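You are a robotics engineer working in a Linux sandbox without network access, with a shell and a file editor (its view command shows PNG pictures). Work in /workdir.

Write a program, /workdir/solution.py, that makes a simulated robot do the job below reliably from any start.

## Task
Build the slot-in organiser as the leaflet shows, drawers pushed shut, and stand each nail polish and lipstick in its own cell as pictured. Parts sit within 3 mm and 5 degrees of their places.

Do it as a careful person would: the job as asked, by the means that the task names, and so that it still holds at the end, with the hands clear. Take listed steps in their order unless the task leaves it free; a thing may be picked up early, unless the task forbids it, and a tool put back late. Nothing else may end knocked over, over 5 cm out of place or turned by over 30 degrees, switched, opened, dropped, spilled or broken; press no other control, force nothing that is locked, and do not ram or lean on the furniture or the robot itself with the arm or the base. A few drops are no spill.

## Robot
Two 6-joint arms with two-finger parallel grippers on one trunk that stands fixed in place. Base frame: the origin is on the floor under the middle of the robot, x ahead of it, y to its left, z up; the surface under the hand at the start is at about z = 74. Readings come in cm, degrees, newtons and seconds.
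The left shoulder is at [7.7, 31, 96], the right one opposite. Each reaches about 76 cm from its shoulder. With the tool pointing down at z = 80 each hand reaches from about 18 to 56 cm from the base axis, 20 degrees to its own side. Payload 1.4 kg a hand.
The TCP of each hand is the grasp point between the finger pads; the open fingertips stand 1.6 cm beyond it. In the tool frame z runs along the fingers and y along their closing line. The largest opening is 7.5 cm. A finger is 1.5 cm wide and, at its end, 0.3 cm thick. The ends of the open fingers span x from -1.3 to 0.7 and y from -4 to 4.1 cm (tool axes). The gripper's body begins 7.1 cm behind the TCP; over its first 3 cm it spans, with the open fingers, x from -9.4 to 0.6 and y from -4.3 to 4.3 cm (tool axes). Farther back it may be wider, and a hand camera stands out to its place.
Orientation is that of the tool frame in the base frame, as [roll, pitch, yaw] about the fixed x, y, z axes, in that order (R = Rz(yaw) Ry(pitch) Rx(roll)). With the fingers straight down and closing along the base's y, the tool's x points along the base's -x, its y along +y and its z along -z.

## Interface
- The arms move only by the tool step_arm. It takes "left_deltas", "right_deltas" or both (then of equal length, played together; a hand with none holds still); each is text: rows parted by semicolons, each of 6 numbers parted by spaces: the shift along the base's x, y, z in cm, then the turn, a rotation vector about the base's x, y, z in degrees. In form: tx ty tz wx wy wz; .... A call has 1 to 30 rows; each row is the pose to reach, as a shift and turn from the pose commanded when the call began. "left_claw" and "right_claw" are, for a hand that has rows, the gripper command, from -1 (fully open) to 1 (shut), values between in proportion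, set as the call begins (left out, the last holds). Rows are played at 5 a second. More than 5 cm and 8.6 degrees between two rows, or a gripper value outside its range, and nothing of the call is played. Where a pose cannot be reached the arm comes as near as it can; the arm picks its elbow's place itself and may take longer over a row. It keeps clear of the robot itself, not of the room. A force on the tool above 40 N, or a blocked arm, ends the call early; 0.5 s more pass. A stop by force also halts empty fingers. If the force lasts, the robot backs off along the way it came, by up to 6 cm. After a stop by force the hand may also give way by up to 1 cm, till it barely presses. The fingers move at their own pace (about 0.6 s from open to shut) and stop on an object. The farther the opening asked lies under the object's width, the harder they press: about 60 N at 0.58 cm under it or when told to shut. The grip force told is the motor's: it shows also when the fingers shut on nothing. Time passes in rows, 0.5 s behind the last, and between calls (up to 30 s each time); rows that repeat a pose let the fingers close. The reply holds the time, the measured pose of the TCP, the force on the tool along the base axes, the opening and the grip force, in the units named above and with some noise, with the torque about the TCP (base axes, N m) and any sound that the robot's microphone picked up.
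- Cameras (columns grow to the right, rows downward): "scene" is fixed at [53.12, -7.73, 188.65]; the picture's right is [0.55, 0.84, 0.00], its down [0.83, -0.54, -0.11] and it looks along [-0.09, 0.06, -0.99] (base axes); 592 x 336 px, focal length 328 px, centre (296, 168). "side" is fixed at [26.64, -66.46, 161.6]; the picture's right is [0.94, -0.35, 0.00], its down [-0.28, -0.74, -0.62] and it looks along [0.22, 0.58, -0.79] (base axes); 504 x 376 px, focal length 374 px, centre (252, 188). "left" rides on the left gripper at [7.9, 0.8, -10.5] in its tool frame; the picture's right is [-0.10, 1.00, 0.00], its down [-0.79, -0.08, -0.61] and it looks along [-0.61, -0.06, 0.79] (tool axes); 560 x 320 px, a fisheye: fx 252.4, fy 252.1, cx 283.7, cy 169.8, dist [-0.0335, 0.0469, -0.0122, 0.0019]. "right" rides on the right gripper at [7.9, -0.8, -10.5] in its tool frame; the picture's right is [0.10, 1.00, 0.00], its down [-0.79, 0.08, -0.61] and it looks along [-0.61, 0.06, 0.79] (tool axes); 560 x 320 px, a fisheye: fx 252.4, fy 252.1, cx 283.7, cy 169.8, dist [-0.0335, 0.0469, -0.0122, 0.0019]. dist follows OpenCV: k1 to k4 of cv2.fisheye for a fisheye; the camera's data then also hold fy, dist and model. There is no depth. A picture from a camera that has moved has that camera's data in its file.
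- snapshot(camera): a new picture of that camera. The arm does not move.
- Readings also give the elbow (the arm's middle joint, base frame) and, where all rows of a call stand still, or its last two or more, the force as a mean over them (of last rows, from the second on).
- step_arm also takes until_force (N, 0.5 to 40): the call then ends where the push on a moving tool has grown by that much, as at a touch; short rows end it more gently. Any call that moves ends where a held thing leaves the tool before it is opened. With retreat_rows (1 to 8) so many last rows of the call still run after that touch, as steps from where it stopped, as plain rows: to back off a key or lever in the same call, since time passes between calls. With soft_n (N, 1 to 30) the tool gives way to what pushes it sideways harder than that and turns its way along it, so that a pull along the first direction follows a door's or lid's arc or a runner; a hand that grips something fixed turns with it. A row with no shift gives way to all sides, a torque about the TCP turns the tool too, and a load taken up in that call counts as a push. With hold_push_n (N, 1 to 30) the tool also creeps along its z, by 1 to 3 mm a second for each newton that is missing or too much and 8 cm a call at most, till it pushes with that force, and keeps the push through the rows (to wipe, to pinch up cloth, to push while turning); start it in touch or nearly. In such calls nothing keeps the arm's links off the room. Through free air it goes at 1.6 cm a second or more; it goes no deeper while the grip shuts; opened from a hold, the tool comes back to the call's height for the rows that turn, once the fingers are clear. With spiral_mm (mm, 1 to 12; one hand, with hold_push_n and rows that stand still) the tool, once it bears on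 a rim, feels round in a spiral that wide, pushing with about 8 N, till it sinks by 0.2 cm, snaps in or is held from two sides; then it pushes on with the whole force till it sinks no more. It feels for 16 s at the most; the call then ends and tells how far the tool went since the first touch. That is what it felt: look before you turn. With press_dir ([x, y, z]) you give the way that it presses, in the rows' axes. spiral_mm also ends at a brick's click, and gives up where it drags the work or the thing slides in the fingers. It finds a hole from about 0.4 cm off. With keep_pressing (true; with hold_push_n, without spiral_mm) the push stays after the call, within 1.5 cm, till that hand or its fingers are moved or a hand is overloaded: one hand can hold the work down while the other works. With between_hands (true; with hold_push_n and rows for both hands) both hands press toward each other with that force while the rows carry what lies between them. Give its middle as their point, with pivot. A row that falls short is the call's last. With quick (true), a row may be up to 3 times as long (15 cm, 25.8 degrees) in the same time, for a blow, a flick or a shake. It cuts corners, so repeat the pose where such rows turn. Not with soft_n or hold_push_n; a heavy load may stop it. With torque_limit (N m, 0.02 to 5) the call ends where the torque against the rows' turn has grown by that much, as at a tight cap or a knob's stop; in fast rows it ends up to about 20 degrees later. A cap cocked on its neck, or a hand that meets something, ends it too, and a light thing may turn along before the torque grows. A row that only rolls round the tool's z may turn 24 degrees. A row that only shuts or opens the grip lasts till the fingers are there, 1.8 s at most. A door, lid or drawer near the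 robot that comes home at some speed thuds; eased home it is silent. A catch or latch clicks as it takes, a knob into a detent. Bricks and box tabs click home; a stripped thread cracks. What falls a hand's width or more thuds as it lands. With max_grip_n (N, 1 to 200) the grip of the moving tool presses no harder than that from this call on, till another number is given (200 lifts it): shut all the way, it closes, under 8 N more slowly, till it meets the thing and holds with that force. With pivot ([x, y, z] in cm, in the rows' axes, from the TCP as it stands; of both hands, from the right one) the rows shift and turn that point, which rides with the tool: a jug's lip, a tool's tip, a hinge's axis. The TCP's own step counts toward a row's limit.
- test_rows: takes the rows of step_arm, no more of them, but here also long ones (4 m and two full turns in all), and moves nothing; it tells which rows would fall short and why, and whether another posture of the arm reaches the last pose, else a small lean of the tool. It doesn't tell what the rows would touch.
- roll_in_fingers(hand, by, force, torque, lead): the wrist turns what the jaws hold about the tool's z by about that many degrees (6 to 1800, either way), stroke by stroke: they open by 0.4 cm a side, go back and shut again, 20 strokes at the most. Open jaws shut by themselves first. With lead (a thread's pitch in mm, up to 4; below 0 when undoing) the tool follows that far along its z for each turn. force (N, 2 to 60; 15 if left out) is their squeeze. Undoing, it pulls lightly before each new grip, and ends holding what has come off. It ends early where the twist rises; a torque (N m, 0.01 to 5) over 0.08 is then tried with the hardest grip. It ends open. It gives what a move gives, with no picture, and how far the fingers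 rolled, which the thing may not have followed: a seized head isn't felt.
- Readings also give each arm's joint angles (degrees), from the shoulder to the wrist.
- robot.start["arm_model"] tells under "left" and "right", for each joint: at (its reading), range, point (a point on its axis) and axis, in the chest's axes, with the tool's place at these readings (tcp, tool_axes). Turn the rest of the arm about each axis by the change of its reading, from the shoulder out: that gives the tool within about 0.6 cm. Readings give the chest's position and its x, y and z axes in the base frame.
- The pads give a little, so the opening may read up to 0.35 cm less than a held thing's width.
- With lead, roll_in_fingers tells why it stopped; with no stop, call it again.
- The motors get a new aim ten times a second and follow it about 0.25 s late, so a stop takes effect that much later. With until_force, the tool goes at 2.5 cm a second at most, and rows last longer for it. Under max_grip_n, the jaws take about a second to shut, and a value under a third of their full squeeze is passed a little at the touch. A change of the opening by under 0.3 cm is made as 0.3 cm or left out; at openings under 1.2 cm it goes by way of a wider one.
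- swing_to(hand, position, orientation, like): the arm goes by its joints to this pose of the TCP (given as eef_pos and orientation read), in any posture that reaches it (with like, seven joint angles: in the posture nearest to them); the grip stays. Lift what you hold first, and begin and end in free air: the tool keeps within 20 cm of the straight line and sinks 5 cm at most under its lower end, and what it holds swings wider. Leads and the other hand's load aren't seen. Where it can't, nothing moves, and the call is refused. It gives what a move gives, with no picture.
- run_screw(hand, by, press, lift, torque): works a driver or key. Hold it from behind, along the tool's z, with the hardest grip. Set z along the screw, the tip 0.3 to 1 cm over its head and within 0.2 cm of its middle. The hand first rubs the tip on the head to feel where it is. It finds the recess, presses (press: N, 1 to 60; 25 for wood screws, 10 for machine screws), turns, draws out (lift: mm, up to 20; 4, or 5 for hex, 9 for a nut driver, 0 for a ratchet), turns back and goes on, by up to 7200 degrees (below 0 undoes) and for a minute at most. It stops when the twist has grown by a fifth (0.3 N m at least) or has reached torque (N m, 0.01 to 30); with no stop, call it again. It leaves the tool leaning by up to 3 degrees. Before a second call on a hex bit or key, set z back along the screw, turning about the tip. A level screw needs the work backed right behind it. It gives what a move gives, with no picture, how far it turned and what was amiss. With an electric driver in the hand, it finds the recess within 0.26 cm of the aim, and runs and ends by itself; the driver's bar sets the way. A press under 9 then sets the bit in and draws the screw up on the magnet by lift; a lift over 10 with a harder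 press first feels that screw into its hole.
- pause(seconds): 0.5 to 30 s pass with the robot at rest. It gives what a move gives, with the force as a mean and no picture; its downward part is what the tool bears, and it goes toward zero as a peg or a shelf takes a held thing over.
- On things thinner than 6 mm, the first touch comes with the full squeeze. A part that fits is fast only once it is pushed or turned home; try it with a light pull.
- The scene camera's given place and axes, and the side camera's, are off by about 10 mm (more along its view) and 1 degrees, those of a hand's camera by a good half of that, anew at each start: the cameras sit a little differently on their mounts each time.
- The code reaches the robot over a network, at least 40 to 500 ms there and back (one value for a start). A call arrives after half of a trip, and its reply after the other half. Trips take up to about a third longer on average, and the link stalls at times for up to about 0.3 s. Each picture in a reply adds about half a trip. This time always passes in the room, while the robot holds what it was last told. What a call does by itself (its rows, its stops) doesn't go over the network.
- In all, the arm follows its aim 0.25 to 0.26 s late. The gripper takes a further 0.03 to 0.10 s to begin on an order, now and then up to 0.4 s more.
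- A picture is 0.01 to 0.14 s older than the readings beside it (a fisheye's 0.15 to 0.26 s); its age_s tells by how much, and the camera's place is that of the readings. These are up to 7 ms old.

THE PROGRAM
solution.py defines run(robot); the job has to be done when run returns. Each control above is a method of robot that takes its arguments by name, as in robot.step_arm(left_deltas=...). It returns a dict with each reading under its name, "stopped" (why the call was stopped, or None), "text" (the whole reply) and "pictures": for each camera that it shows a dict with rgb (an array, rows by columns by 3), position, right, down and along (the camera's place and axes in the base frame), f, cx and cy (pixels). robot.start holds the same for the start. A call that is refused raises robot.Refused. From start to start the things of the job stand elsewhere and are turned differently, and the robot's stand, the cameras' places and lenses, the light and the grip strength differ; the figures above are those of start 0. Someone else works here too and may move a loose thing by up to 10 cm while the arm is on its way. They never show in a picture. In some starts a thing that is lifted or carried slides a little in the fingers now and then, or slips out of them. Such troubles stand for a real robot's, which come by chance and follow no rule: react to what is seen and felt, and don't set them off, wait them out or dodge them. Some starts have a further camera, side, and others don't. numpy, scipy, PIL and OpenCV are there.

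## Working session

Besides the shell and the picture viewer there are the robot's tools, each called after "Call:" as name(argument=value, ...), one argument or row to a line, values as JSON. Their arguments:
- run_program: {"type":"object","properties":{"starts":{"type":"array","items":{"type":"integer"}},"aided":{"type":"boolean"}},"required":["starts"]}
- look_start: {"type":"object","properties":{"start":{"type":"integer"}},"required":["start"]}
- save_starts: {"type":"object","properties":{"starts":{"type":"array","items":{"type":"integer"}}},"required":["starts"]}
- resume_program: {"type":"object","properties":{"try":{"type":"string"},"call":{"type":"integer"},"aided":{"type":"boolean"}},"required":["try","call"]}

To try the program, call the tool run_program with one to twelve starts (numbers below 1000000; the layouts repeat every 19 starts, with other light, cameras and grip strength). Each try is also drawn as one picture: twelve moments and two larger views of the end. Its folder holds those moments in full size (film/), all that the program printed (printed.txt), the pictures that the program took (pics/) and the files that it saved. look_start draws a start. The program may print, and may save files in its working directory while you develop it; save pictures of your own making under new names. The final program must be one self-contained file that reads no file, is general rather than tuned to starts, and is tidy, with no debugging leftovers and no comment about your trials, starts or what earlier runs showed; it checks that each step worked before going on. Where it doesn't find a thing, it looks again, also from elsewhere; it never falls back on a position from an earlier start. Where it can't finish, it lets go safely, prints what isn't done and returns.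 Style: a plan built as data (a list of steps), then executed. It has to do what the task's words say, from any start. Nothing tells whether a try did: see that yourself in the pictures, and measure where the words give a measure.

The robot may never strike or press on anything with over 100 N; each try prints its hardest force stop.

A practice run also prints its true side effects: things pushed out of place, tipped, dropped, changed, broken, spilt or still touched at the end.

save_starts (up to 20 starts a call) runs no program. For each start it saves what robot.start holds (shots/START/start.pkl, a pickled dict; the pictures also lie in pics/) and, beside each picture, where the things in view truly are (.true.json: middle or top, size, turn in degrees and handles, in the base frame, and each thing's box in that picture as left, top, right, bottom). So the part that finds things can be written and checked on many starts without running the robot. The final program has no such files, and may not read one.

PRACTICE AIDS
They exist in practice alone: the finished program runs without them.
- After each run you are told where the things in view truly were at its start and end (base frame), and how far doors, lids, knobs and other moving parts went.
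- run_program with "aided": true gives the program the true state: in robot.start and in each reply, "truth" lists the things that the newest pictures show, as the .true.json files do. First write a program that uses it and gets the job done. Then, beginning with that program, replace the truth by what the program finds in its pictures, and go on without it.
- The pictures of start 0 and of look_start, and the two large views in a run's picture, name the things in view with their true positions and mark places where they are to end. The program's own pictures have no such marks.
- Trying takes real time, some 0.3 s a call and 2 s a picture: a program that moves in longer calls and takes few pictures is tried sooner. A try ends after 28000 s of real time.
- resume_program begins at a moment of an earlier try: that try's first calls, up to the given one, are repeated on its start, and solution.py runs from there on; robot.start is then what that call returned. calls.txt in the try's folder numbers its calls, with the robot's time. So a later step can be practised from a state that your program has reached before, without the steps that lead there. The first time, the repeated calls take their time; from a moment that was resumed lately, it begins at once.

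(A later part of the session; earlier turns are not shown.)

```bash
cd /workdir; sed -n 110,420p src/60_world.py
```

```text
    def known(self):
        return [thing for thing in self.things.values() if thing.at is not None]

    def trays(self):
        return [thing for thing in self.known() if thing.shape in (TRAY, RACK)]

    def small(self):
        """The bottles and drawers that stand about."""
        return [thing for thing in self.known() if thing.on is None and thing.name in POLISHES + LIPSTICKS + DRAWERS]

    def carried(self):
        return [arm.holds for arm in self.arms if arm.holds]

    def near(self, point, count=6, reach=22.0):
        """The things that stand next to a point."""
        things = [thing for thing in self.known() if not thing.held]
        far = {thing: gaps_to_boxes(np.r_[point, 0][None], thing.T, thing.shape.hull[None])[0] for thing in things}
        return [thing for thing in sorted(things, key=far.get)[:count] if far[thing] < reach]

    def shaded(self, thing):
        """Whether a thing is the base or a panel under the deck."""
        deck = self["deck"]
        below = thing.shape in (BASE, BACK, SIDE) and deck.at is not None and deck.centre[2] > thing.centre[2] + 2
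        return below and np.linalg.norm(deck.centre - thing.centre) < 14

    def floor(self, point):
        """The height of what a thing stands on at a point."""
        on_tray = any((np.abs(apply(inv(tray.T), point)[:2]) < tray.shape.hull[1, :2]).all() for tray in self.trays())
        return TABLE + TRAY_FLOOR * on_tray

    def on_table(self, points):
        """How far points lie inside the table's edge."""
        return -(points[..., :2] @ self.top[:, :2].T + self.top[:, 2]).max(-1)

    def play(self, arm, readings, push=(0, 0, 0), spot=(0, 0, 0), rest=0, claw=None, nudges=()):
        """Takes a hand through readings, one for each row, while its push changes to the one given; nudges add
        to the push row by row."""
        shares = np.r_[np.minimum(1, np.arange(1, len(readings) + 1) / min(len(readings), 5)), np.ones(rest)][:, None]
        pushes, spots = arm.push + shares * (push - arm.push), arm.spot + shares * (spot - arm.spot)
        pushes[:len(nudges)] += np.reshape(nudges, (-1, 3))
        rows = [arm.sent]
        for T in map(arm.command, list(readings) + [readings[-1]] * rest, pushes, spots):
            count = 1 + int(max(np.array(apart(rows[-1], T)) / LONGEST_ROW))
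            rows += [blend(rows[-1], T, (k + 1) / count) for k in range(count)]
        arm.push, arm.spot, arm.aim = np.array(push, float), np.array(spot, float), readings[-1]
        for first in range(1, len(rows), 30):
            self._send(arm, rows[first:first + 30], claw)

    def _send(self, arm, rows, claw):
        deltas = [np.r_[T[:3, 3] - arm.sent[:3, 3], rotvec(T[:3, :3] @ arm.sent[:3, :3].T)] for T in rows]
        arguments = {arm.name + "_deltas": ";".join(" ".join(f"{v:.4f}" for v in row) for row in deltas)}
        if claw is not None:
            arguments[arm.name + "_claw"] = claw
        self._order(arm, rows[-1], self.robot.step_arm, arguments)

    def _order(self, arm, last, control, arguments):
        try:
            reply = control(**arguments)
        except self.robot.Refused as refusal:
            arm.aim = arm.read.copy()
            raise Blocked(str(refusal)) from refusal
        for each in self.arms:
            each.take(reply)
        arm.sent = last
        if reply["stopped"] or "as far as the arm can" in reply["text"]:
            arm.aim, arm.push, arm.trim, arm.adrift = arm.read.copy(), np.zeros(3), np.zeros(3), True
            arm.sent = arm.read.copy() if reply["stopped"] else arm.command(arm.read, arm.push, arm.spot)
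            raise Blocked(reply["stopped"]) if reply["stopped"] else Cramped(f"the {arm.name} arm could not go on")

    def move(self, arm, poses, pace=1.0, turning=4.0, rest=2, **pushing):
        """Moves a hand through true poses, on straight lines."""
        self.play(arm, paced(arm.aim, [arm.reading(T) for T in poses], pace, turning), rest=rest, **pushing)

    def glide(self, arm, poses, pace=1.0, turning=4.0, learning=0.5):
        """Moves a hand through free air, and learns by how much it misses its aim."""
        self.move(arm, poses, pace, turning, rest=3)
        miss = arm.aim[:3, 3] - arm.read[:3, 3]
        if np.linalg.norm(miss) > 1.4:
            self.back_off(arm)
            raise Failed(f"something is in the way of the {arm.name} hand")
        arm.trim = np.clip(arm.trim + learning * miss, -0.7, 0.7)

    def back_off(self, arm):
        """Raises a hand into free air, aslant if it has to, and there names its pose outright, as the shifts may have
        drifted from it."""
        try:
            self.move(arm, [arm.within_reach(shift(z=2) @ arm.T)], 0.6)
        except Cramped:
            poses = np.array([shift(*way) @ arm.T for way in itertools.product((-2, 0, 2), (-2, 0, 2), [1.5])])
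            room = self.room(poses, hand_balls(round(arm.opening, 1)))
            self.move(arm, [poses[np.argmax(arm.slack(poses) + 10 * np.minimum(room, 0.5))]], 0.6)
        angles = Rotation.from_matrix(arm.sent[:3, :3]).as_euler("xyz", degrees=True)
        arm.adrift = False
        self._order(arm, arm.sent, self.robot.swing_to, {"hand": arm.name, "position": arm.sent[:3, 3].tolist(),
                                                         "orientation": angles.tolist(), "like": arm.angles})

    def relax(self, arm, kept=0.0):
        """Lets a hand stay where it has got to, with only a share of its push."""
        self.play(arm, [blend(arm.aim, arm.read, share) for share in (0.5, 1)], kept * arm.push, arm.spot, rest=1)

    def grip(self, arm, opening):
        """Sets the fingers to an opening; at 0 they shut on what is between them."""
        if not opening or abs(opening - arm.opening) > 0.3:
            claw = float(np.clip(1 - 2 * opening / 7.55, -1, 1))
            self.play(arm, [arm.aim], arm.push, arm.spot, rest=1 if opening > arm.opening else 3, claw=claw)

    def picture(self, camera, balance=False):
        picture = Picture(self.robot.snapshot(camera=camera)["pictures"][camera])
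        if balance:
            self.tints.setdefault(camera, []).extend(table_tint(picture))
        if self.tints.get(camera):
            picture.balance(np.median(self.tints[camera], 0))
        return picture

    def calibrate(self, arm, pictures):
        """Finds where a hand's camera sits, from the outline of its fingers at given openings."""
        node, tool, fit = Node(arm.given_mount), Node(np.eye(4)), Fit()
        fit.tie(node, None, arm.given_mount, [0.55, 0.55, 0.55, 0.45, 0.45, 0.45])
        for picture, opening in pictures:
            fit.see(Body(picture, node), [Body(Fingers(opening), tool)])
        fit.sweep(40).sweep(10).refine()
        arm.mount = node.T
        return fit.support()[0] > 0.8

    def gaps(self, balls, but=()):
        """For each ball the distance (up to 5) to the table, the walls, the trunk and what no hand holds."""
        least = np.min([balls[:, 2] - balls[:, 3] - TABLE, trunk_gaps(balls, balls[:, 3]) + 0.5]
                       + [arm.wall_gaps(balls, balls[:, 3]) for arm in self.arms], 0)
        return self.gaps_to_things(balls, but, least)

    def gaps_to_things(self, balls, but=(), least=5.0):
        least = np.minimum(least, np.full(len(balls), 5.0))
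        for thing in self.known() + self.fixtures:
            if thing not in but and not thing.held:
                T = thing.T
                close = gaps_to_boxes(balls, T, thing.shape.hull[None]) < least
                least[close] = np.minimum(least[close], gaps_to_boxes(balls[close], T, thing.shape.boxes))
        return least

    def implausible(self, thing, T):
        """How far a thing at a pose would sink into others, float over them or lie beyond the table's edge."""
        gap = self.gaps(moved(T, thing.balls), [thing] + self.fixtures).min()
        return ramp(-gap, 0.3, 1.5) + ramp(gap, 0.8, 4.0) + ramp(self.on_table(apply(T, thing.middle)), 0, -3)

    def room(self, poses, balls, but=()):
        """The least gap that balls riding on each of many poses leave to what stands about."""
        points = np.swapaxes(poses[:, :3, :3] @ balls[:, :3].T, 1, 2) + poses[:, None, :3, 3]
        every = np.c_[points.reshape(-1, 3), np.tile(balls[:, 3], len(poses))]
        return self.gaps(every, but).reshape(len(poses), len(balls)).min(1)

    def look(self, arms, things):
        """Takes a picture with each of these hands and fits the hands and these things to them."""
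        return sighting(self, {arm: self.hand_picture(arm) for arm in arms}, things)

    def hand_picture(self, arm, balance=False):
        picture = self.picture(arm.name, balance)
        arm.read = picture.T @ inv(arm.given_mount)
        return picture


class Sight:
    """Pictures of the hands' cameras taken at one moment, and what they tell about hands and things. With `wider`
    over 1, the hands and what they hold are sought farther from where they are taken to be; with a swing, held things
    are taken to have turned between the fingers by so many degrees."""

    def __init__(self, world, pictures, things, wider=1.0, swing=0.0):
        self.world, self.wider = world, wider
        self.things = [thing for thing in things if thing.at is not None]
        self.swings = {thing: about(thing.pivot[:3, 3], swing * thing.held * thing.pivot[:3, 1]) for thing in world.known()}
        self.nodes = {each: Node(each.T @ self.swings.get(each, np.eye(4))) for each in world.arms + world.known()}
        self.views = {arm: Body(picture, self.nodes[arm], arm.mount) for arm, picture in pictures.items()}
        self.bodies = {thing: Body(thing.shape, self.nodes[thing], shaded=world.shaded(thing)) for thing in world.known()}
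        near = [thing for thing in world.known() if thing not in self.things
                and any(np.linalg.norm(thing.centre - other.centre) < 22 for other in self.things)]
        self.screens = [self.bodies[thing] for thing in near]
        self.screens += [Body(Gripper(arm.opening), self.nodes[arm]) for arm in world.arms]
        self.last, self.alone, self.shown, self.strays = None, {}, {}, []

    def _see(self, fit, arms, things, bodies=None):
        rest = [self.bodies[thing] for thing in self.things if thing not in things]
        for arm in arms:
            fit.see(self.views[arm], bodies or [self.bodies[thing] for thing in things], rest + self.screens)
        return fit

    def _sweep(self, fit, mover, radius, tries):
        """Sweeps for a hand or a thing, and takes along what rides on it."""
        before = self.nodes[mover].T
        for reach in (radius, 20)[:1 + (radius > 45)]:
            fit.sweep(round(reach), tries)
        for thing in self.bodies:
            if thing.rides_on(mover):
                self.nodes[thing].T = self.nodes[mover].T @ inv(before) @ self.nodes[thing].T

    def _spread(self, thing):
        if thing in self.strays:
            return FALLEN if thing.upset else ROUGH * (1.2, 1.2, 1, 1, 1, 1.5)
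        widest = np.minimum(4 * thing.spread, IN_HAND * self.wider / 1.5)
        return np.maximum(thing.spread, widest) if thing.held and self.wider > 1 else thing.spread

    def _tie(self, fit, thing):
        fit.tie(self.nodes[thing], self.nodes.get(thing.on), thing.at @ self.swings[thing], self._spread(thing), thing.pivot)

    def _sweep_hand(self, arm):
        standing = [thing for thing in self.things if not thing.held]
        loose = min([thing.spread[:2].max() for thing in standing if thing.on is None], default=0.0)
        spread = arm.spread(self.wider) + rotated(np.diag([loose, loose, 0, 0, 0, loose * 2]) ** 2, arm.read[:3, :3].T)
        size, fit = math.sqrt(np.diag(spread) @ [1, 1, 1, 0.1, 0.1, 0.1] / 3), Fit()
        fit.tie(self.nodes[arm], None, arm.T, spread)
        self._see(fit, [arm], standing)
        if arm.holds in self.things:
            held = Body(arm.holds.shape, self.nodes[arm], inv(self.nodes[arm].T) @ self.nodes[arm.holds].T)
            self._see(fit, [other for other in self.views if other is not arm], [arm.holds], [held])
        if size > 0.1:
            self._sweep(fit, arm, min(70, 8 + 30 * size), 1200 if self.wider == 1 else 3600)

    def _sweep_thing(self, thing, arms):
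        spread, fit = self._spread(thing), Fit()
        size = spread[:3].max() + 0.1 * spread[3:].max()
        if size > 0.35:
            self._tie(fit, thing)
            self._sweep(self._see(fit, arms, [thing]), thing, min(40, 6 + 20 * size), 600)

    def fit(self):
        """Sweeps for each hand, then for each uncertain thing, and refines all together. A loose thing that does not
        show among others that do is sought farther off."""
        for arm in sorted(self.views, key=lambda each: each.holds is not None):
            if arm.holds in self.things and len(self.views) > 1:
                self._sweep_thing(arm.holds, [arm])
            self._sweep_hand(arm)
        for thing in self.things:
            if thing.held or len(self.things) > 1:
                self._sweep_thing(thing, self.views)
        self.settle()
        if any(self.sure(thing, 30) for thing in self.things if not thing.held):
            self.strays = [thing for thing in self.things
                           if thing.on is None and self.shown[thing][0] < 0.5 and self.shown[thing][1] > 20]
        for thing in self.strays:
            self._sweep_thing(thing, self.views)
        return self.settle() if self.strays else self

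    def settle(self):
        self.last = fit = Fit()
        for arm in self.views:
            fit.tie(self.nodes[arm], None, arm.T, arm.spread(self.wider))
        for thing in self.things:
            self._tie(fit, thing)
        self._see(fit, self.views, self.things).refine()
        self.alone = {thing: fit.support(self.bodies[thing]) for thing in self.things}
        for thing in self.things:
            shares, pieces = np.array([self.alone[each] for each in self.things if each is thing or each.rides_on(thing)]).T
            self.shown[thing] = (shares @ pieces / max(pieces.sum(), 1e-6), pieces.sum())
        return self

    def borne_out(self):
        """How well the worst of the pictures, and what the hands hold, agree with the fit."""
        shares = [self.last.support(view=view) for view in self.views.values()]
        return min([share for share, pieces in shares if pieces > 15] + self.held_shares(), default=0.0)

    def held_shares(self):
        return [self.shown[thing][0] + 0.25 * isinstance(thing.shape, Round)
                for thing in self.things if thing.held and self.shown[thing][1] > 15]

    def merit(self):
        """By how many pieces the fit is borne out rather than not."""
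        share, pieces = self.last.support()
        return (share - 0.45) * pieces

    def sure(self, thing, pieces=15):
        """Whether a thing, with what it carries, showed where it was fitted. One that was lost often may show poorly."""
        least = (0.42 if isinstance(thing.shape, Round) else 0.58) * (1 - 0.08 * min(thing.losses, 3))
        least += 0.1 * (thing in self.strays)
        return (np.array([self.shown[thing], self.alone[thing]]) > [(least, pieces), (0.7, 40)]).all(1).any()

    def placed(self, arm):
        """Whether the pictures tell where a hand is: by what it sees, or by what it is seen to hold."""
        shares = [self.last.support(self.bodies[thing], self.views[arm]) for thing in self.things if not thing.held]
        shares += [self.last.support(self.bodies[arm.holds], view) for other, view in self.views.items()
                   if arm.holds in self.things and other is not arm and self.placed(other)]
        return self.last.support(view=self.views[arm])[0] > 0.45 and any(s > 0.62 and n > 15 for s, n in shares)

    def adopt(self):
        """Takes over the hands and the things that were well seen."""
        for arm in filter(self.placed, self.views):
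            arm.learn(self.nodes[arm].T, self.last.doubt(self.nodes[arm]))
        for thing in filter(self.sure, self.things):
            node = self.nodes[thing]
            thing.at = node.T if thing.on is None else inv(self.nodes[thing.on].T) @ node.T
            if thing.on is None:
                to_pivot = adjoint(inv(thing.pivot))
                left = np.sqrt(np.diag(to_pivot @ self.last.doubt(node) @ to_pivot.T))
                thing.spread = np.minimum(self._spread(thing), np.maximum(left, [0.1, 0.1, 0.03, 0.1, 0.1, 0.4]))
            elif thing.held and len(self.views) > 1:
                thing.spread = np.minimum(thing.spread, IN_HAND / 2.5)
        return self


def sighting(world, pictures, things):
    """The best fit to some pictures; one that agrees with nothing is left out."""
    sight = Sight(world, pictures, things).fit()
    for wider, search in ((1.0, Sight.settle), (2.5, Sight.fit)):
        if sight.borne_out() < 0.68:
            other = search(Sight(world, pictures, things, wider))
            sight = other if other.last.support()[0] > sight.last.support()[0] + 0.04 else sight
    for swing in (-14, 14, -28, 28) * (len(pictures) > 1):
        if min(sight.held_shares(), default=1.0) < 0.68:
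            other = Sight(world, pictures, things, 2.5, swing).fit()
            clearer = min(other.held_shares(), default=0.0) > min(sight.held_shares()) + 0.2
            sight = other if clearer and other.merit() > sight.merit() else sight
    good = {arm: picture for arm, picture in pictures.items() if arm.holds or sight.placed(arm)}
    return sighting(world, good, things) if 0 < len(good) < len(pictures) else sight
```

```bash
cd /workdir; sed -n 33,256p src/40_fit.py; sed -n 95,150p src/30_shapes.py; sed -n 170,200p src/30_shapes.py
```

```text
# The colour mix that is higher on a part than beside it.
CONTRAST = {"wood": (1, 0.15, -1), "rose": (1, -0.6, 0), "dark": (-0.4, -0.4, -0.4)}


class Node:
    """A pose that a fit may change."""

    def __init__(self, T):
        self.T = np.array(T, float)


class Body:
    """A shape or a picture that rides on a node."""

    def __init__(self, what, node, at=None, shaded=False):
        self.what, self.node, self.at, self.shaded = what, node, np.eye(4) if at is None else at, shaded

    @property
    def T(self):
        return self.node.T @ self.at


class Edges:
    """The visible edge pieces of one body in one view, and how well the picture fits beside each."""

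    FINE, BLOOM = 0.5, 0.5

    def __init__(self, view, body, screens):
        self.view, self.body, self.slop = view, body, 0.7 * isinstance(body.what, Round)
        picture, to_camera = view.what, inv(view.T) @ body.T
        p, t, out, inward, kind = body.what.outline(inv(to_camera)[:3, 3])
        P = apply(to_camera, p)
        pixels = picture.project(P)
        keep = picture.inside(pixels, 5) & (P[:, 2] > 1)
        world = apply(body.T, p + 0.02 * out)
        for screen in screens:
            if keep.any():
                back = inv(screen.T)
                keep[keep] = ~screen.what.hides(apply(back, view.T[:3, 3]), apply(back, world[keep]))
        p, t, inward, kind, P, pixels = (a[keep] for a in (p, t, inward, kind, P, pixels))
        slope = np.stack([(picture.project(P + d) - pixels) / 1e-3 for d in 1e-3 * np.eye(3)], -1)
        run = np.einsum("nij,nj->ni", slope, t @ to_camera[:3, :3].T)
        normal = unit(run[:, ::-1] * (1, -1))
        normal *= np.where(np.einsum("ni,nij,nj->n", normal, slope, inward @ to_camera[:3, :3].T) > 0, -1, 1)[:, None]
        weight = np.minimum(1, np.linalg.norm(run, axis=1) / 16) * self._clear(p, t, pixels, normal)
        keep = np.diff(np.floor(np.cumsum(np.minimum(1, 2 * weight))), prepend=0) > 0
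        self.p, self.kind, self.pixels, self.normal = p[keep], kind[keep, None], pixels[keep], normal[keep]
        self.weight = np.maximum(weight[keep], 0.5)
        self.slope = np.einsum("ni,nij->nj", self.normal, slope[keep])

    @staticmethod
    def _clear(p, t, pixels, normal):
        """Low for pieces that another edge runs close beside."""
        clear = np.ones(len(p))
        if len(p) > 1:
            i, j = cKDTree(pixels).query_pairs(5.0, output_type="ndarray").T
            gap = np.abs(((pixels[j] - pixels[i]) * normal[i]).sum(1))
            other = np.linalg.norm(np.cross(p[j] - p[i], t[i]), axis=1) > 0.15
            beside = other & (np.abs((normal[i] * normal[j]).sum(1)) > 0.9)
            for k in (i, j):
                np.minimum.at(clear, k[beside], 0.15 + 0.85 * ramp(gap[beside], 2.0, 3.5))
        return clear

    def search(self, radius):
        """Scores every place along each piece's normal. A face in glare looks wider than it is."""
        picture, material = self.view.what, self.body.what.material
        self.places = np.arange(-radius - 3, radius + 3.01, self.FINE)
        line = self.pixels[:, None] + self.places[:, None] * self.normal[:, None]
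        side = 1.3 * self.normal[:, None, ::-1] * (1, -1)
        colours = sum(picture.colours(line + k * side) for k in (-1, 0, 1)) / 3
        change = ndimage.gaussian_filter1d(colours, 0.6 / self.FINE, axis=1, order=1, mode="nearest") / self.FINE
        self.strength = np.linalg.norm(change, axis=-1) / math.sqrt(3)
        self.bloom = self.BLOOM * np.roll(ramp(colours.min(-1) / picture.glare, 0.95, 0.995), round(2 / self.FINE), axis=1)
        own = likeness(material, colours, faint=self.body.shaded)
        if material in (*PAINTS, "rose"):
            own = np.maximum(own, 0.5 * likeness(material, colours, faint=True))
            own = np.where(self.kind == CAP, likeness("dark", colours), own)
        glossy = (self.kind == CAP) | (self.kind == BRIGHT) & (material == "rose")
        if glossy.any():
            own = np.maximum(own, glossy * likeness("white", colours))
        beyond = np.roll(own, -round(2.5 / self.FINE), axis=1) * (material == "dark")
        own = np.roll(own, round(2 / self.FINE), axis=1) * (1 - beyond)
        outer = 0.2 - (change @ CONTRAST[material]) / (self.strength + 1) if material in CONTRAST else 1
        falls = np.where(self.kind == BRIGHT, -change.mean(-1) / (self.strength + 1), outer)
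        if material == "rose":
            falls = np.maximum(falls, outer)
        if self.body.shaded:
            falls = np.where((self.kind == BRIGHT) & (material == "wood"), falls, outer)
        gate = (0.1 + 0.9 * own) * (0.05 + 0.95 * ramp(falls, 0.0, 0.3)) * picture.inside(line)
        crest = self.strength / (ndimage.maximum_filter1d(self.strength, round(3 / self.FINE) + 1, axis=1) + 1e-6)
        self.score = gate * crest**4 * self.strength**2 / (self.strength**2 + (8 if self.body.shaded else 20))

    def nearest(self, width):
        """For each piece the best edge near it: its distance in pixels and its score."""
        s = self.strength
        peak = (s[:, 1:-1] >= s[:, :-2]) & (s[:, 1:-1] > s[:, 2:])
        nearness = 1 / (1 + (self.places[1:-1] / (width + self.slop)) ** 2)
        k = np.argmax(peak * self.score[:, 1:-1] * nearness, axis=1) + 1
        rows = np.arange(len(k))
        a, b, c = s[rows, k - 1], s[rows, k], s[rows, k + 1]
        between = np.clip(0.5 * (a - c) / np.minimum(a - 2 * b + c, -1e-6), -1, 1)
        return self.places[k] + between * self.FINE - self.bloom[rows, k], self.score[rows, k] * peak[rows, k - 1]

    def telling(self):
        """The weights of the pieces, but for those of a white part that glare on both sides hides."""
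        picture = self.view.what
        darkest = np.minimum(*(picture.colours(self.pixels + far * self.normal).min(-1) for far in (-2, 2)))
        return self.weight * ((darkest < 0.92 * picture.glare) | (self.body.what.material != "white"))

    def jacobian(self, slots):
        """How far each piece moves along its normal for steps of the free nodes."""
        J = np.zeros((len(self.p), 6 * len(slots)))
        world, pull = apply(self.body.T, self.p), self.slope @ self.view.T[:3, :3].T
        for node, sign in ((self.body.node, 1), (self.view.node, -1)):
            if node in slots:
                local, along = apply(inv(node.T), world), pull @ node.T[:3, :3]
                J[:, slots[node]] += sign * np.c_[along, np.cross(local, along) * RAD]
        return J


class Fit:
    """Finds the poses of free nodes from the edges of bodies in views and from ties between nodes."""

    def __init__(self):
        self.slots, self.ties, self.sights, self.edges = {}, [], [], []
        self.random = np.random.default_rng(0)

    def tie(self, node, to, at, spread, pivot=None):
        """Frees a node: it lies near `at` on the node `to` (None for the room). The spread is six deviations or
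        a covariance, in the node's axes moved by `pivot`."""
        self.slots.setdefault(node, slice(6 * len(self.slots), 6 * len(self.slots) + 6))
        root = np.diag(spread) if np.ndim(spread) == 1 else np.linalg.cholesky(spread)
        self.ties.append((node, to, at, np.linalg.inv(root), np.eye(4) if pivot is None else pivot))

    def see(self, view, bodies, screens=()):
        hiding = [b for b in list(bodies) + list(screens) if hasattr(b.what, "hides")]
        self.sights += [(view, body, hiding) for body in bodies]

    def _prior(self):
        A, r = np.zeros((6 * len(self.ties), 6 * len(self.slots))), np.zeros(6 * len(self.ties))
        for index, (node, to, at, stiffness, pivot) in enumerate(self.ties):
            rows, home = slice(6 * index, 6 * index + 6), (at if to is None else to.T @ at) @ pivot
            r[rows] = -stiffness @ offset(home, node.T @ pivot)
            A[rows, self.slots[node]] = stiffness @ adjoint(inv(pivot))
            if to in self.slots:
                A[rows, self.slots[to]] -= stiffness @ adjoint(inv(home) @ to.T)
        return A.T @ A, A.T @ r

    def _move(self, x):
        for node, slot in self.slots.items():
            node.T = node.T @ step(x[slot])

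    def _look(self, radius):
        self.edges = [e for e in (Edges(*sight) for sight in self.sights) if len(e.p)]
        for e in self.edges:
            e.search(radius)
        return bool(self.edges)

    def sweep(self, radius=24, tries=1200):
        """Tries many poses within the ties and moves to the one that lays most pieces on edges."""
        if not self._look(radius):
            return self
        H, g = self._prior()
        J = np.vstack([e.jacobian(self.slots) for e in self.edges])
        score = np.vstack([e.score * e.weight[:, None] for e in self.edges])
        some = np.linspace(0, len(J) - 1, min(len(J), 220)).astype(int)
        J, score = J[some], score[some] * 100 / len(some)
        root, home = np.linalg.cholesky(np.linalg.inv(H)), np.linalg.solve(H, g)
        reach, axes = np.linalg.svd(J @ root, full_matrices=False)[1:]
        root = root @ axes[reach > 0.3 * math.sqrt(len(J))].T
        if not root.shape[1]:
            return self
        moves, rest = J @ root / Edges.FINE, J @ home / Edges.FINE + (score.shape[1] - 1) / 2
        rows = np.arange(len(J))
        crowd = self.random.normal(size=(2 * tries, root.shape[1]))
        crowd[0] = np.linalg.lstsq(J @ root, -J @ home, rcond=None)[0]
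        shape = np.linalg.cholesky(np.linalg.inv(moves.T @ moves * Edges.FINE**2 / len(J) + np.eye(root.shape[1]) * 4))
        for blur in (4.0, 3.0, 2.2, 1.6, 1.2, 0.9, 0.7):
            bell = np.exp(-0.5 * (np.arange(-24, 25) * Edges.FINE / blur) ** 2)
            wide = ndimage.grey_dilation(np.log(score + 1e-3), structure=np.log(bell + 1e-9)[None], mode="nearest")
            wide = np.exp(wide)
            wide[:, [0, -1]] = 0
            at = np.clip(np.rint(crowd @ moves.T + rest).astype(int), 0, wide.shape[1] - 1)
            merit = wide[rows, at].sum(1) - 0.4 * (crowd**2).sum(1)
            best = crowd[np.argsort(-merit)[:tries // 30]]
            jitter = self.random.normal(size=(tries, root.shape[1])) @ shape.T
            crowd = np.vstack([best, np.repeat(best, 30, 0) + jitter * blur * self.random.uniform(0.1, 0.7, (tries, 1))])
        self._move(home + root @ best[0])
        return self

    def refine(self, widths=(2.0, 1.2, 0.8, 0.6)):
        """Draws the pieces onto the edges next to them."""
        for width in widths:
            H, g = self._prior()
            self.covariance = np.linalg.inv(H)
            if not self._look(max(3, round(2.5 * width))):
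                break
            J = np.vstack([e.jacobian(self.slots) for e in self.edges])
            d, score = np.hstack([e.nearest(width) for e in self.edges])
            weight, x = score * np.concatenate([e.weight for e in self.edges]), np.zeros(len(g))
            reach = width + np.concatenate([np.full(len(e.p), e.slop) for e in self.edges])
            for _ in range(6):
                w = weight / (1 + ((d - J @ x) / reach) ** 2) ** 2
                self.covariance = np.linalg.inv(H + J.T @ (J * w[:, None]))
                x = self.covariance @ (g + J.T @ (w * d))
            self._move(x)
        return self

    def support(self, body=None, view=None):
        """The share of a body's visible pieces that lie on an edge, and their number."""
        hits = count = 0.0
        for e in self.edges:
            if body in (None, e.body) and view in (None, e.view):
                (d, score), weight = e.nearest(0.8), e.telling()
                hits += (weight * ramp(score, 0.1, 0.4) * ramp(np.abs(d) - e.slop, 1.4, 0.7)).sum()
                count += weight.sum()
        return hits / max(count, 1e-6), count

    def doubt(self, node):
        """The covariance that is left in a node's pose, in its own axes."""
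        return self.covariance[self.slots[node], self.slots[node]]


            hidden[hidden] = self._hit(self.boxes, eye, way[hidden])
        return hidden

    @staticmethod
    def _hit(boxes, eye, reciprocal):
        a = (boxes[None, :, 0] - eye) * reciprocal[:, None]
        b = (boxes[None, :, 1] - eye) * reciprocal[:, None]
        enter, leave = np.minimum(a, b).max(-1), np.maximum(a, b).min(-1)
        return ((enter < leave) & (enter < 1) & (leave > 0)).any(1)


class Round:
    """A stack of upright cylinders, each given as (radius, z from, z to, whether it has the part's colour), on a
    foot of its own radius."""

    def __init__(self, material, foot, *drums):
        self.material, self.foot, self.drums = material, foot, drums
        self.boxes = np.array([slab(2 * r, 2 * r, z0, z1) for r, z0, z1, _ in drums])
        self.hull = np.array([self.boxes[:, 0].min(0), self.boxes[:, 1].max(0)])
        radius, z0, z1, _ = drums[0]
        self.skin = np.array([(radius * math.cos(a), radius * math.sin(a), z)
                              for a in np.arange(12) * math.pi / 6 for z in (z0, z1)])

    def outline(self, eye):
        """As for a solid: the two flanks of each cylinder, the rim of its top and the near rim of the foot.
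        The near rim of a black cap does not show."""
        pieces, bearing, far = [], math.atan2(eye[1], eye[0]), math.hypot(eye[0], eye[1])
        for radius, z0, z1, coloured in self.drums:
            seen = math.acos(min(1.0, radius / max(far, 1e-6)))
            for angle in (bearing - seen, bearing + seen) if seen else ():
                out = np.array([math.cos(angle), math.sin(angle), 0])
                pieces += [np.r_[radius * out + z * UP, UP, out, -out, not coloured]
                           for z in np.arange(z0 + 0.15, z1 - 0.1, 0.2)]
            for angle in np.arange(0, 2 * math.pi, 0.2 / radius):
                out = np.array([math.cos(angle), math.sin(angle), 0])
                near = bool(abs(wrap((angle - bearing) / RAD)) * RAD < seen)
                top, foot = (radius * out + z1 * UP, out + UP), (self.foot * out + 0.05 * UP, out - UP)
                for point, way in [top] * (coloured or not near) + [foot] * (coloured and near):
                    pieces.append(np.r_[point, np.cross(UP, out), way, -out, not coloured])
        pieces = np.array(pieces).reshape(-1, 13)
        return (*np.split(pieces[:, :12], 4, axis=1), np.where(pieces[:, 12], CAP, OUTER))

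    def hides(self, eye, points):
        """As for a solid; the rounded foot hides nothing."""
        way, hidden = points - eye, np.zeros(len(points), bool)
        a, b = (way[:, :2] ** 2).sum(1) + 1e-12, way[:, :2] @ eye[:2]
        rise = np.where(np.abs(way[:, 2]) < 1e-9, 1e-9, way[:, 2])
        for radius, z0, z1, _ in self.drums:
            z0 = max(z0, 1.0)
            root = np.sqrt(np.maximum(b * b - a * (eye[:2] @ eye[:2] - radius**2), 0))
            low, high = (z0 - eye[2]) / rise, (z1 - eye[2]) / rise
            enter = np.maximum((-b - root) / a, np.minimum(low, high))
            leave = np.minimum((-b + root) / a, np.maximum(low, high))
            hidden |= (enter < leave) & (enter < 1) & (leave > 0)
        return hidden

SHORT = Solid("white", [slab(8.3, 0.4, 0, 3)], [slab(NOTCH, 0.4, 0, 1.5)])
DRAWER = Solid("rose", [box(-4.1, 4.1, -3.32, 4.9, 0, 4.4)], [box(-3.8, 3.8, -3.02, 4.6, 0.3, 4.4)], 0.15,
               plain=[box(-0.7, 0.7, -4.9, -3.32, 1.5, 2.9)])
POLISH, LIPSTICK = [1.35, (1.53, 0, 3.3, True), (0.73, 4.5, 8.0, False)], [1.02, (1.09, 0, 7.4, True)]
BAND = 2.5

# The rack is a tray with a rail for each flat part: the part's shape and its place along and across the tray.
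TRAY_FLOOR, RAIL = 0.5, 0.8
RAILS = {"back panel": (BACK, 0, 12.25), "left side": (SIDE, -6.3, 7.85), "right side": (SIDE, 6.3, 7.85),
         "long divider": (LONG, 0, 3.45), "left divider": (SHORT, -6, -0.75), "right divider": (SHORT, 6, -0.75),
         "middle divider": (SHORT, 0, -4.95)}


def tray(rails=()):
    ribs = [slab(1.2 * shape.hull[1, 0], 0.3, TRAY_FLOOR, TRAY_FLOOR + RAIL, x, y + side * (shape.hull[1, 1] + 0.25))
            for shape, x, y in rails for side in (-1, 1)]
    return Solid("dark", [slab(26, 32, 0, 1)], [slab(25.2, 31.2, TRAY_FLOOR, 1)], 1.5, ribs, 0.5)


TRAY, RACK = tray(), tray(RAILS.values())

# The cells as the leaflet shows them from above, knobs at the bottom: the back row and the front row, from the left.
POLISHES = [colour + " polish" for colour in ("teal", "yellow", "blue", "green")]
LIPSTICKS = [colour + " lipstick" for colour in ("red", "pink", "purple", "orange")]
DRAWERS = ["first drawer", "second drawer"]
SHAPES = {"rack": RACK, "tray": TRAY, "deck": DECK, "base": BASE, **{name: DRAWER for name in DRAWERS},
          **{name: rail[0] for name, rail in RAILS.items()},
          **{name: Round(name.split()[0], *POLISH) for name in POLISHES},
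          **{name: Round(name.split()[0], *LIPSTICK) for name in LIPSTICKS}}

# Where each part belongs: the part that carries it, and its pose on that part.
```

```bash
cd /workdir; sed -n 1,215p src/50_arm.py | grep -n "def \|class " ; sed -n '/^class Arm/,/def links/p' src/50_arm.py | head -90; sed -n '/^def look_from/,/^def behold/p' src/72_motion.py src/82_handling.py src/70_grasp.py; sed -n '/^def company/,/^$/p;/^def behold/,/^$/p;/^def let_go/,/^$/p' src/*.py; sed -n 20,62p src/20_cam.py; cat runs/067_start246/pics/$(ls runs/067_start246/pics | grep json | tail -1)
```

```text
17:def hand_balls(opening):
33:def trunk_gaps(points, radii):
41:class Arm:
44:    def __init__(self, name, start):
59:    def take(self, reply):
65:    def solve(self, T):
85:    def slack(self, true):
93:    def wall_gaps(self, points, radii):
97:    def links(self, q):
106:    def jacobian(self, q):
115:    def command(self, read, push, spot):
128:    def balls(self, T, opening):
134:    def laden(self, T):
139:    def plane(self, T):
144:    def error(self, read):
153:    def true(self, read):
158:    def reading(self, true):
171:    def T(self):
174:    def spread(self, wider=1.0):
181:    def learn(self, true, covariance):
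188:    def outward(self, T, lean):
193:    def within_reach(self, T):
199:def paced(start, poses, pace, turning):
class Arm:
    """One arm: its kinematics, its readings, and how far the hand truly lies from them."""

    def __init__(self, name, start):
        self.name, self.side = name, 1 if name == "right" else -1
        self.foot, self.wall = np.array([6.0, -30.0 * self.side, 96.0]), -100.0 * self.side
        self.take(start)
        self.aim, self.sent = self.read.copy(), self.read.copy()
        self.joints, self.drag = self.solve(self.read)[0], np.zeros(6)
        self.push, self.spot, self.trim = np.zeros(3), np.zeros(3), np.zeros(3)
        self.lens = Picture(start["pictures"][name])
        self.given_mount = inv(self.read) @ self.lens.T
        self.mount = self.given_mount.copy()
        self.looks, self.errors = np.zeros((0, 4, 4)), np.zeros((0, 6))
        self.doubt = np.diag([0.5, 0.5, 0.5, 2.2, 2.2, 2.2]) ** 2
        self.seen_at = self.read.copy()
        self.holds, self.adrift = None, False

    def take(self, reply):
        """Takes over the readings of a reply."""
        angles = reply[self.name + "_orientation"]
        self.read = pose(reply[self.name + "_eef_pos"], Rotation.from_euler("xyz", angles, degrees=True).as_matrix())
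        self.opening, self.angles = reply[self.name + "_grip_width"], reply[self.name + "_joint angles"]

    def solve(self, T):
        """Joint angles for one pose or many, and the slack to the limits of reach (about cm; below 0 if beyond)."""
        R = T[..., :3, :3]
        W = T[..., :3, 3] + R @ WRIST - self.foot
        phi = np.arctan2(W[..., 1], W[..., 0])
        c, s = np.cos(phi), np.sin(phi)
        out, across = c[..., None] * R[..., 0, :] + s[..., None] * R[..., 1, :], c[..., None] * R[..., 1, :]
        across = across - s[..., None] * R[..., 0, :]
        pitch = np.arctan2(-out[..., 2], -R[..., 2, 2])
        swing, roll = np.arcsin(np.clip(across[..., 2], -1, 1)), np.arctan2(-across[..., 0], across[..., 1])
        r, z = np.hypot(W[..., 0], W[..., 1]) - 2 + 7.4 * np.sin(pitch), W[..., 2] + 7.4 * np.cos(pitch)
        a, b, far = UPPER_ARM, FOREARM, np.hypot(r, z)
        span = np.minimum(far, a + b - 0.15)
        shoulder = np.arctan2(r, z) - np.arccos(np.clip((a * a + span * span - b * b) / (2 * a * span), -1, 1))
        elbow = np.arccos(np.clip((span * span - a * a - b * b) / (2 * a * b), -1, 1)) + ELBOW_SET * RAD
        q = np.stack([self.side * phi, shoulder, elbow, pitch - shoulder - elbow + math.pi,
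                      math.pi / 2 - self.side * swing, -self.side * roll], -1) / RAD
        room = np.minimum(q - LIMITS[:, 0] + (0, 0, 90, 0, 0, 0), LIMITS[:, 1] - q).min(-1)
        return q, np.minimum(a + b - far, room / 5)

    def slack(self, true):
        """How far one true pose or many are from the limits of reach, from the trunk and from the wall. The limits hold
        for the readings as well."""
        T = self.reading(true)
        bulk = BULK[:, :3] @ np.swapaxes(T[..., :3, :3], -1, -2) + T[..., None, :3, 3]
        gaps = np.minimum(trunk_gaps(bulk, BULK[:, 3]) + 0.5, self.wall_gaps(bulk, BULK[:, 3]) - 1)
        return np.min([self.solve(true)[1], self.solve(T)[1], gaps.min(-1)], 0)

    def wall_gaps(self, points, radii):
        """The distance from balls to the wall at this arm's end of the table; the links need more room there."""
        return self.side * (points[..., 1] - self.wall) - radii - np.where(radii > 4, 5.5, 1)

    def links(self, q):
def look_from(world, arms, points, **wishes):
    """Takes the hand that does it best to a place from which it sees points."""
    places, tried = [place for arm in arms for place in vantages(world, arm, points, **wishes)], []
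    for _, arm, T in sorted(places, key=lambda place: place[0]):
        if len(tried) < 6 and all(apart(T, U)[0] > 6 for U in tried):
            tried.append(T)
            try:
                travel(world, arm, T)
            except (NoWay, Blocked):
                continue
            if not arm.holds:
                world.grip(arm, OPEN)
            return arm
    raise NoWay("there is no place to look from")


# ----------------------------------------------------------------------------------------------
# Taking, dragging and setting down
# ----------------------------------------------------------------------------------------------

LIFTED = [[shift(z=2), np.eye(4)]]


class Lost(Failed):
    """A thing is not where it was taken to be."""

    def __init__(self, thing):
        super().__init__(f"the {thing.name} is not where it was")
        self.thing = thing


def company(world, *things):
    """These things, what carries them, and their neighbours."""
    group = list(things) + world.near(things[-1].centre, 7)
    for thing in group:
        if isinstance(thing.on, Thing):
            group.append(thing.on)
    return list(dict.fromkeys(group))


def behold(world, arms, *things):
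def company(world, *things):
    """These things, what carries them, and their neighbours."""
    group = list(things) + world.near(things[-1].centre, 7)
    for thing in group:
        if isinstance(thing.on, Thing):
            group.append(thing.on)
    return list(dict.fromkeys(group))

def behold(world, arms, *things):
    """Looks at things and their neighbours; the things have to show."""
    sight = world.look(arms, company(world, *things)).adopt()
    for thing in reversed(things):
        if not sight.sure(thing, pieces=8):
            raise Lost(thing)
    return sight

def let_go(world, arm, on, at, spread):
    """Opens the fingers round what they hold, which now rests at a pose on something, and draws them back."""
    thing, ways, arm.holds = arm.holds, arm.holds.ways, None
    thing.put(on, at, spread)
    world.grip(arm, ways.width + 1.2)
    world.move(arm, [drawn_back(arm.T)], 0.8)

        """Takes out a colour cast, and keeps glare white."""
        self.glare /= tint.max()
        self.rgb = np.minimum(self.rgb / tint, self.glare)

    def _bent(self, angle):
        a, k = angle * angle, self.dist
        return angle * (1 + a * (k[0] + a * (k[1] + a * (k[2] + a * k[3]))))

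    def project(self, P):
        """Pixels of points given in the camera's axes."""
        if self.fisheye:
            r = np.hypot(P[..., 0], P[..., 1]) + 1e-9
            scale = self._bent(np.minimum(np.arctan2(r, P[..., 2]), 1.6)) / r
        else:
            scale = 1 / np.maximum(P[..., 2], 1e-3)
        return P[..., :2] * scale[..., None] * self.f + self.centre

    def rays(self, pixels):
        """Unit directions of pixels, in the camera's axes."""
        m = (np.asarray(pixels, float) - self.centre) / self.f
        if not self.fisheye:
            return unit(np.concatenate([m, np.ones(m.shape[:-1] + (1,))], -1))
        r = np.linalg.norm(m, axis=-1, keepdims=True) + 1e-9
        angles = np.linspace(0, 1.6, 400)
        angle = np.interp(r, self._bent(angles), angles)
        return np.concatenate([m / r * np.sin(angle), np.cos(angle)], -1)

    def inside(self, pixels, border=3):
        ok = ((pixels > border) & (pixels < self.size - 1 - border)).all(-1)
        if self.fisheye:
            ok &= np.linalg.norm(pixels - self.centre, axis=-1) < 0.485 * self.size[0] - border
        return ok

    def colours(self, pixels, image=None):
        """The picture's values at pixels of any array shape."""
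        image = self.rgb if image is None else image
        spots = np.asarray(pixels, np.float32).reshape(-1, 2)
        count = len(spots)
        spots = np.pad(spots, ((0, 1024 - count % 1024), (0, 0))).reshape(-1, 1024, 2)
        values = cv2.remap(image, spots, None, cv2.INTER_LINEAR, borderMode=cv2.BORDER_REPLICATE)
        return values.reshape((-1,) + image.shape[2:])[:count].reshape(np.shape(pixels)[:-1] + image.shape[2:])


{"position": [20.42, -27.23, 107.02], "right": [-0.6196, 0.7163, 0.3208], "down": [0.4185, -0.0442, 0.9072], "along": [0.664, 0.6964, -0.2724], "f": 252.4, "cx": 283.7, "cy": 169.8, "fy": 252.1, "dist": [-0.0335, 0.0469, -0.0122, 0.0019], "model": "fisheye", "age_s": 0.235}
```

Call:
save_starts(
  starts=[240,241,242,243,244,245,246,247,248,249,250,251],
)

```text
shots/240: start.pkl, pics/000_scene.true.json, pics/000_right.true.json, pics/000_left.true.json, pics/000_side.true.json
shots/241: start.pkl, pics/000_scene.true.json, pics/000_right.true.json, pics/000_left.true.json, pics/000_side.true.json
shots/242: start.pkl, pics/000_scene.true.json, pics/000_right.true.json, pics/000_left.true.json, pics/000_side.true.json
shots/243: start.pkl, pics/000_scene.true.json, pics/000_right.true.json, pics/000_left.true.json, pics/000_side.true.json
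shots/244: start.pkl, pics/000_scene.true.json, pics/000_right.true.json, pics/000_left.true.json, pics/000_side.true.json
shots/245: start.pkl, pics/000_scene.true.json, pics/000_right.true.json, pics/000_left.true.json, pics/000_side.true.json
shots/246: start.pkl, pics/000_scene.true.json, pics/000_right.true.json, pics/000_left.true.json, pics/000_side.true.json
shots/247: start.pkl, pics/000_scene.true.json, pics/000_right.true.json, pics/000_left.true.json, pics/000_side.true.json
shots/248: start.pkl, pics/000_scene.true.json, pics/000_right.true.json, pics/000_left.true.json, pics/000_side.true.json
shots/249: start.pkl, pics/000_scene.true.json, pics/000_right.true.json, pics/000_left.true.json, pics/000_side.true.json
shots/250: start.pkl, pics/000_scene.true.json, pics/000_right.true.json, pics/000_left.true.json, pics/000_side.true.json
shots/251: start.pkl, pics/000_scene.true.json, pics/000_right.true.json, pics/000_left.true.json, pics/000_side.true.json
```

```bash
cd /workdir; nproc; sed -n '/^def vantages/,/^def look_from/p' src/*.py; sed -n 139,198p src/50_arm.py; ls runs/067_start246/pics | grep png | sort -n | tail -60 | tr '\n' ' '
```

```text
2
def vantages(world, arm, points, far=24.0, height=50.0, across=None, spare=()):
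    """Poses, with their costs, from which a hand's camera sees points from about this far and this many degrees
    above, if it can along a level direction, and that leave room for the other hand at some spare poses."""
    target, other, hand = points.mean(0), world.other(arm), hand_balls(OPEN)
    poses = np.vstack([pose(target) @ AIMS @ shift(0.45 * d - 7.9, 0, 10.5 - 0.89 * d)
                       for d in far + np.array([-3, 2, 8, 15])])
    sight, joints = target - (poses @ arm.mount)[:, :3, 3], arm.solve(poses)[0]
    distance = np.linalg.norm(sight, axis=1)
    costs = strain(arm, poses) + np.abs(distance - far) / 6 + np.abs(joints[:, 5] - arm.joints[5]) / 200
    costs += ((np.arcsin(-sight[:, 2] / distance) / RAD - height) / 20) ** 2 + np.maximum(joints[:, 0] - 45, 0) / 10
    if across is not None:
        costs += 2.5 * (1 - np.abs(unit(sight[:, :2]) @ unit(across[:2])))
    screens = [(thing.shape, thing.T) for thing in world.near(target, 10) + world.carried() * (not len(spare))]
    order, busy, found = np.argsort(costs)[:np.isfinite(costs).sum()], np.zeros((0, 4)), []
    if other.holds or len(spare):
        screens.append((Gripper(other.opening), other.T))
        busy = np.vstack([other.laden(T) for T in [other.T, *spare]])
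        for ball in hand[hand[:, 3] > 2]:
            spots = np.c_[poses[order, :3, :3] @ ball[:3] + poses[order, :3, 3], np.full(len(order), ball[3])]
            order = order[gaps_to_balls(spots, busy) > ARMS_APART + 0.5]
    for k in order[:400][world.room(poses[order[:400]], hand) > 3]:
        if len(found) < 60 and not (len(busy) and gaps_to_balls(arm.balls(poses[k], OPEN), busy).min() < ARMS_APART + 0.5):
            eye = (poses[k] @ arm.mount)[:3, 3]
            hidden = np.any([shape.hides(apply(inv(T), eye), apply(inv(T), points)) for shape, T in screens], 0)
            found.append((costs[k] + 5 * np.mean(hidden), arm, poses[k]))
    return found


def look_from(world, arms, points, **wishes):
    def plane(self, T):
        """The turn of the plane that the arm works in at a pose."""
        W = apply(T, WRIST) - self.foot
        return rot((0, 0, math.atan2(W[1], W[0]) / RAD))

    def error(self, read):
        """The error to expect at one reading or amid many, in the axes of the arm's plane: near the last look the
        one seen there, else a mean in which recent looks from like poses count most."""
        if not len(self.looks):
            return np.zeros(6)
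        unlike = (((self.looks - read.reshape(-1, 4, 4).mean(0))[:, :3] / (1.4, 1.4, 1.4, 15)) ** 2).sum((1, 2))
        weights = 1 / (0.3 + unlike + np.arange(len(unlike))[::-1] / 60) ** 2
        return self.errors[-1] + ramp(unlike[-1], 0.3, 1.5) * (weights @ self.errors / weights.sum() - self.errors[-1])

    def true(self, read):
        """The true pose for a reading."""
        plane, error = self.plane(read), self.error(read)
        return pose(read[:3, 3] + plane @ error[:3], rot(plane @ error[3:]) @ read[:3, :3])

    def reading(self, true):
        """The readings at which the hand has one true pose or many."""
        read = np.array(true)
        for _ in range(3 if read.ndim == 2 else 1):
            W, error = read[..., :3, 3] + read[..., :3, :3] @ WRIST - self.foot, self.error(read)
            phi = np.arctan2(W[..., 1], W[..., 0])
            c, s, zero = np.cos(phi), np.sin(phi), 0 * phi
            plane = np.stack([c, -s, zero, s, c, zero, zero, zero, zero + 1], -1).reshape(np.shape(phi) + (3, 3))
            read[..., :3, 3] = true[..., :3, 3] - plane @ error[:3]
            read[..., :3, :3] = plane @ rot(-error[3:]) @ np.swapaxes(plane, -1, -2) @ true[..., :3, :3]
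        return read

    @property
    def T(self):
        return self.true(self.read)

    def spread(self, wider=1.0):
        """The covariance of the true pose, in the tool's axes; it grows with the way since the last look."""
        far, angle = np.array(apart(self.seen_at, self.read)) + 8 * (wider - 1)
        shifted, turned = min(0.5, 0.06 + 0.015 * far + 0.005 * angle), min(1.6, 0.2 + 0.025 * far + 0.012 * angle)
        grown = self.doubt + np.diag([shifted] * 3 + [turned] * 3) ** 2 * wider**2
        return rotated(grown, self.read[:3, :3].T @ self.plane(self.read))

    def learn(self, true, covariance):
        """Takes over a true pose that was seen."""
        back = self.plane(self.read).T
        error = np.r_[back @ (true[:3, 3] - self.read[:3, 3]), back @ rotvec(true[:3, :3] @ self.read[:3, :3].T)]
        self.looks, self.errors = np.vstack([self.looks, self.read[None]]), np.vstack([self.errors, error])
        self.doubt, self.seen_at = rotated(covariance, back @ self.read[:3, :3]), self.read.copy()

    def outward(self, T, lean):
        """A pose leant about its TCP so that the fingers point away from the arm's foot."""
        way = unit((T[:3, 3] - self.foot) * (1, 1, 0))
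        return about(T[:3, 3], lean * np.cross(way, UP)) @ T

    def within_reach(self, T):
        """A true pose, leant outward as little as it takes to reach it."""
        leant = np.array([self.outward(T, lean) for lean in range(0, 42, 2)])
        return leant[np.argmax(np.minimum(self.slack(leant), 1.2))]


677_right.png 678_left.png 683_right.png 684_left.png 689_right.png 690_left.png 695_right.png 696_left.png 700_right.png 701_left.png 703_left.png 706_left.png 714_left.png 715_right.png 717_left.png 718_right.png 723_left.png 724_right.png 727_left.png 728_right.png 730_left.png 733_left.png 741_left.png 742_right.png 744_left.png 745_right.png 747_left.png 748_right.png 753_left.png 754_right.png 757_left.png 758_right.png 761_left.png 764_left.png 770_left.png 771_right.png 773_left.png 774_right.png 780_left.png 781_right.png 784_left.png 785_right.png 788_left.png 791_left.png 798_left.png 799_right.png 801_left.png 802_right.png 807_left.png 808_right.png 813_left.png 814_right.png 819_left.png 820_right.png 826_left.png 827_right.png 832_left.png 833_right.png 836_left.png 837_right.png 
```

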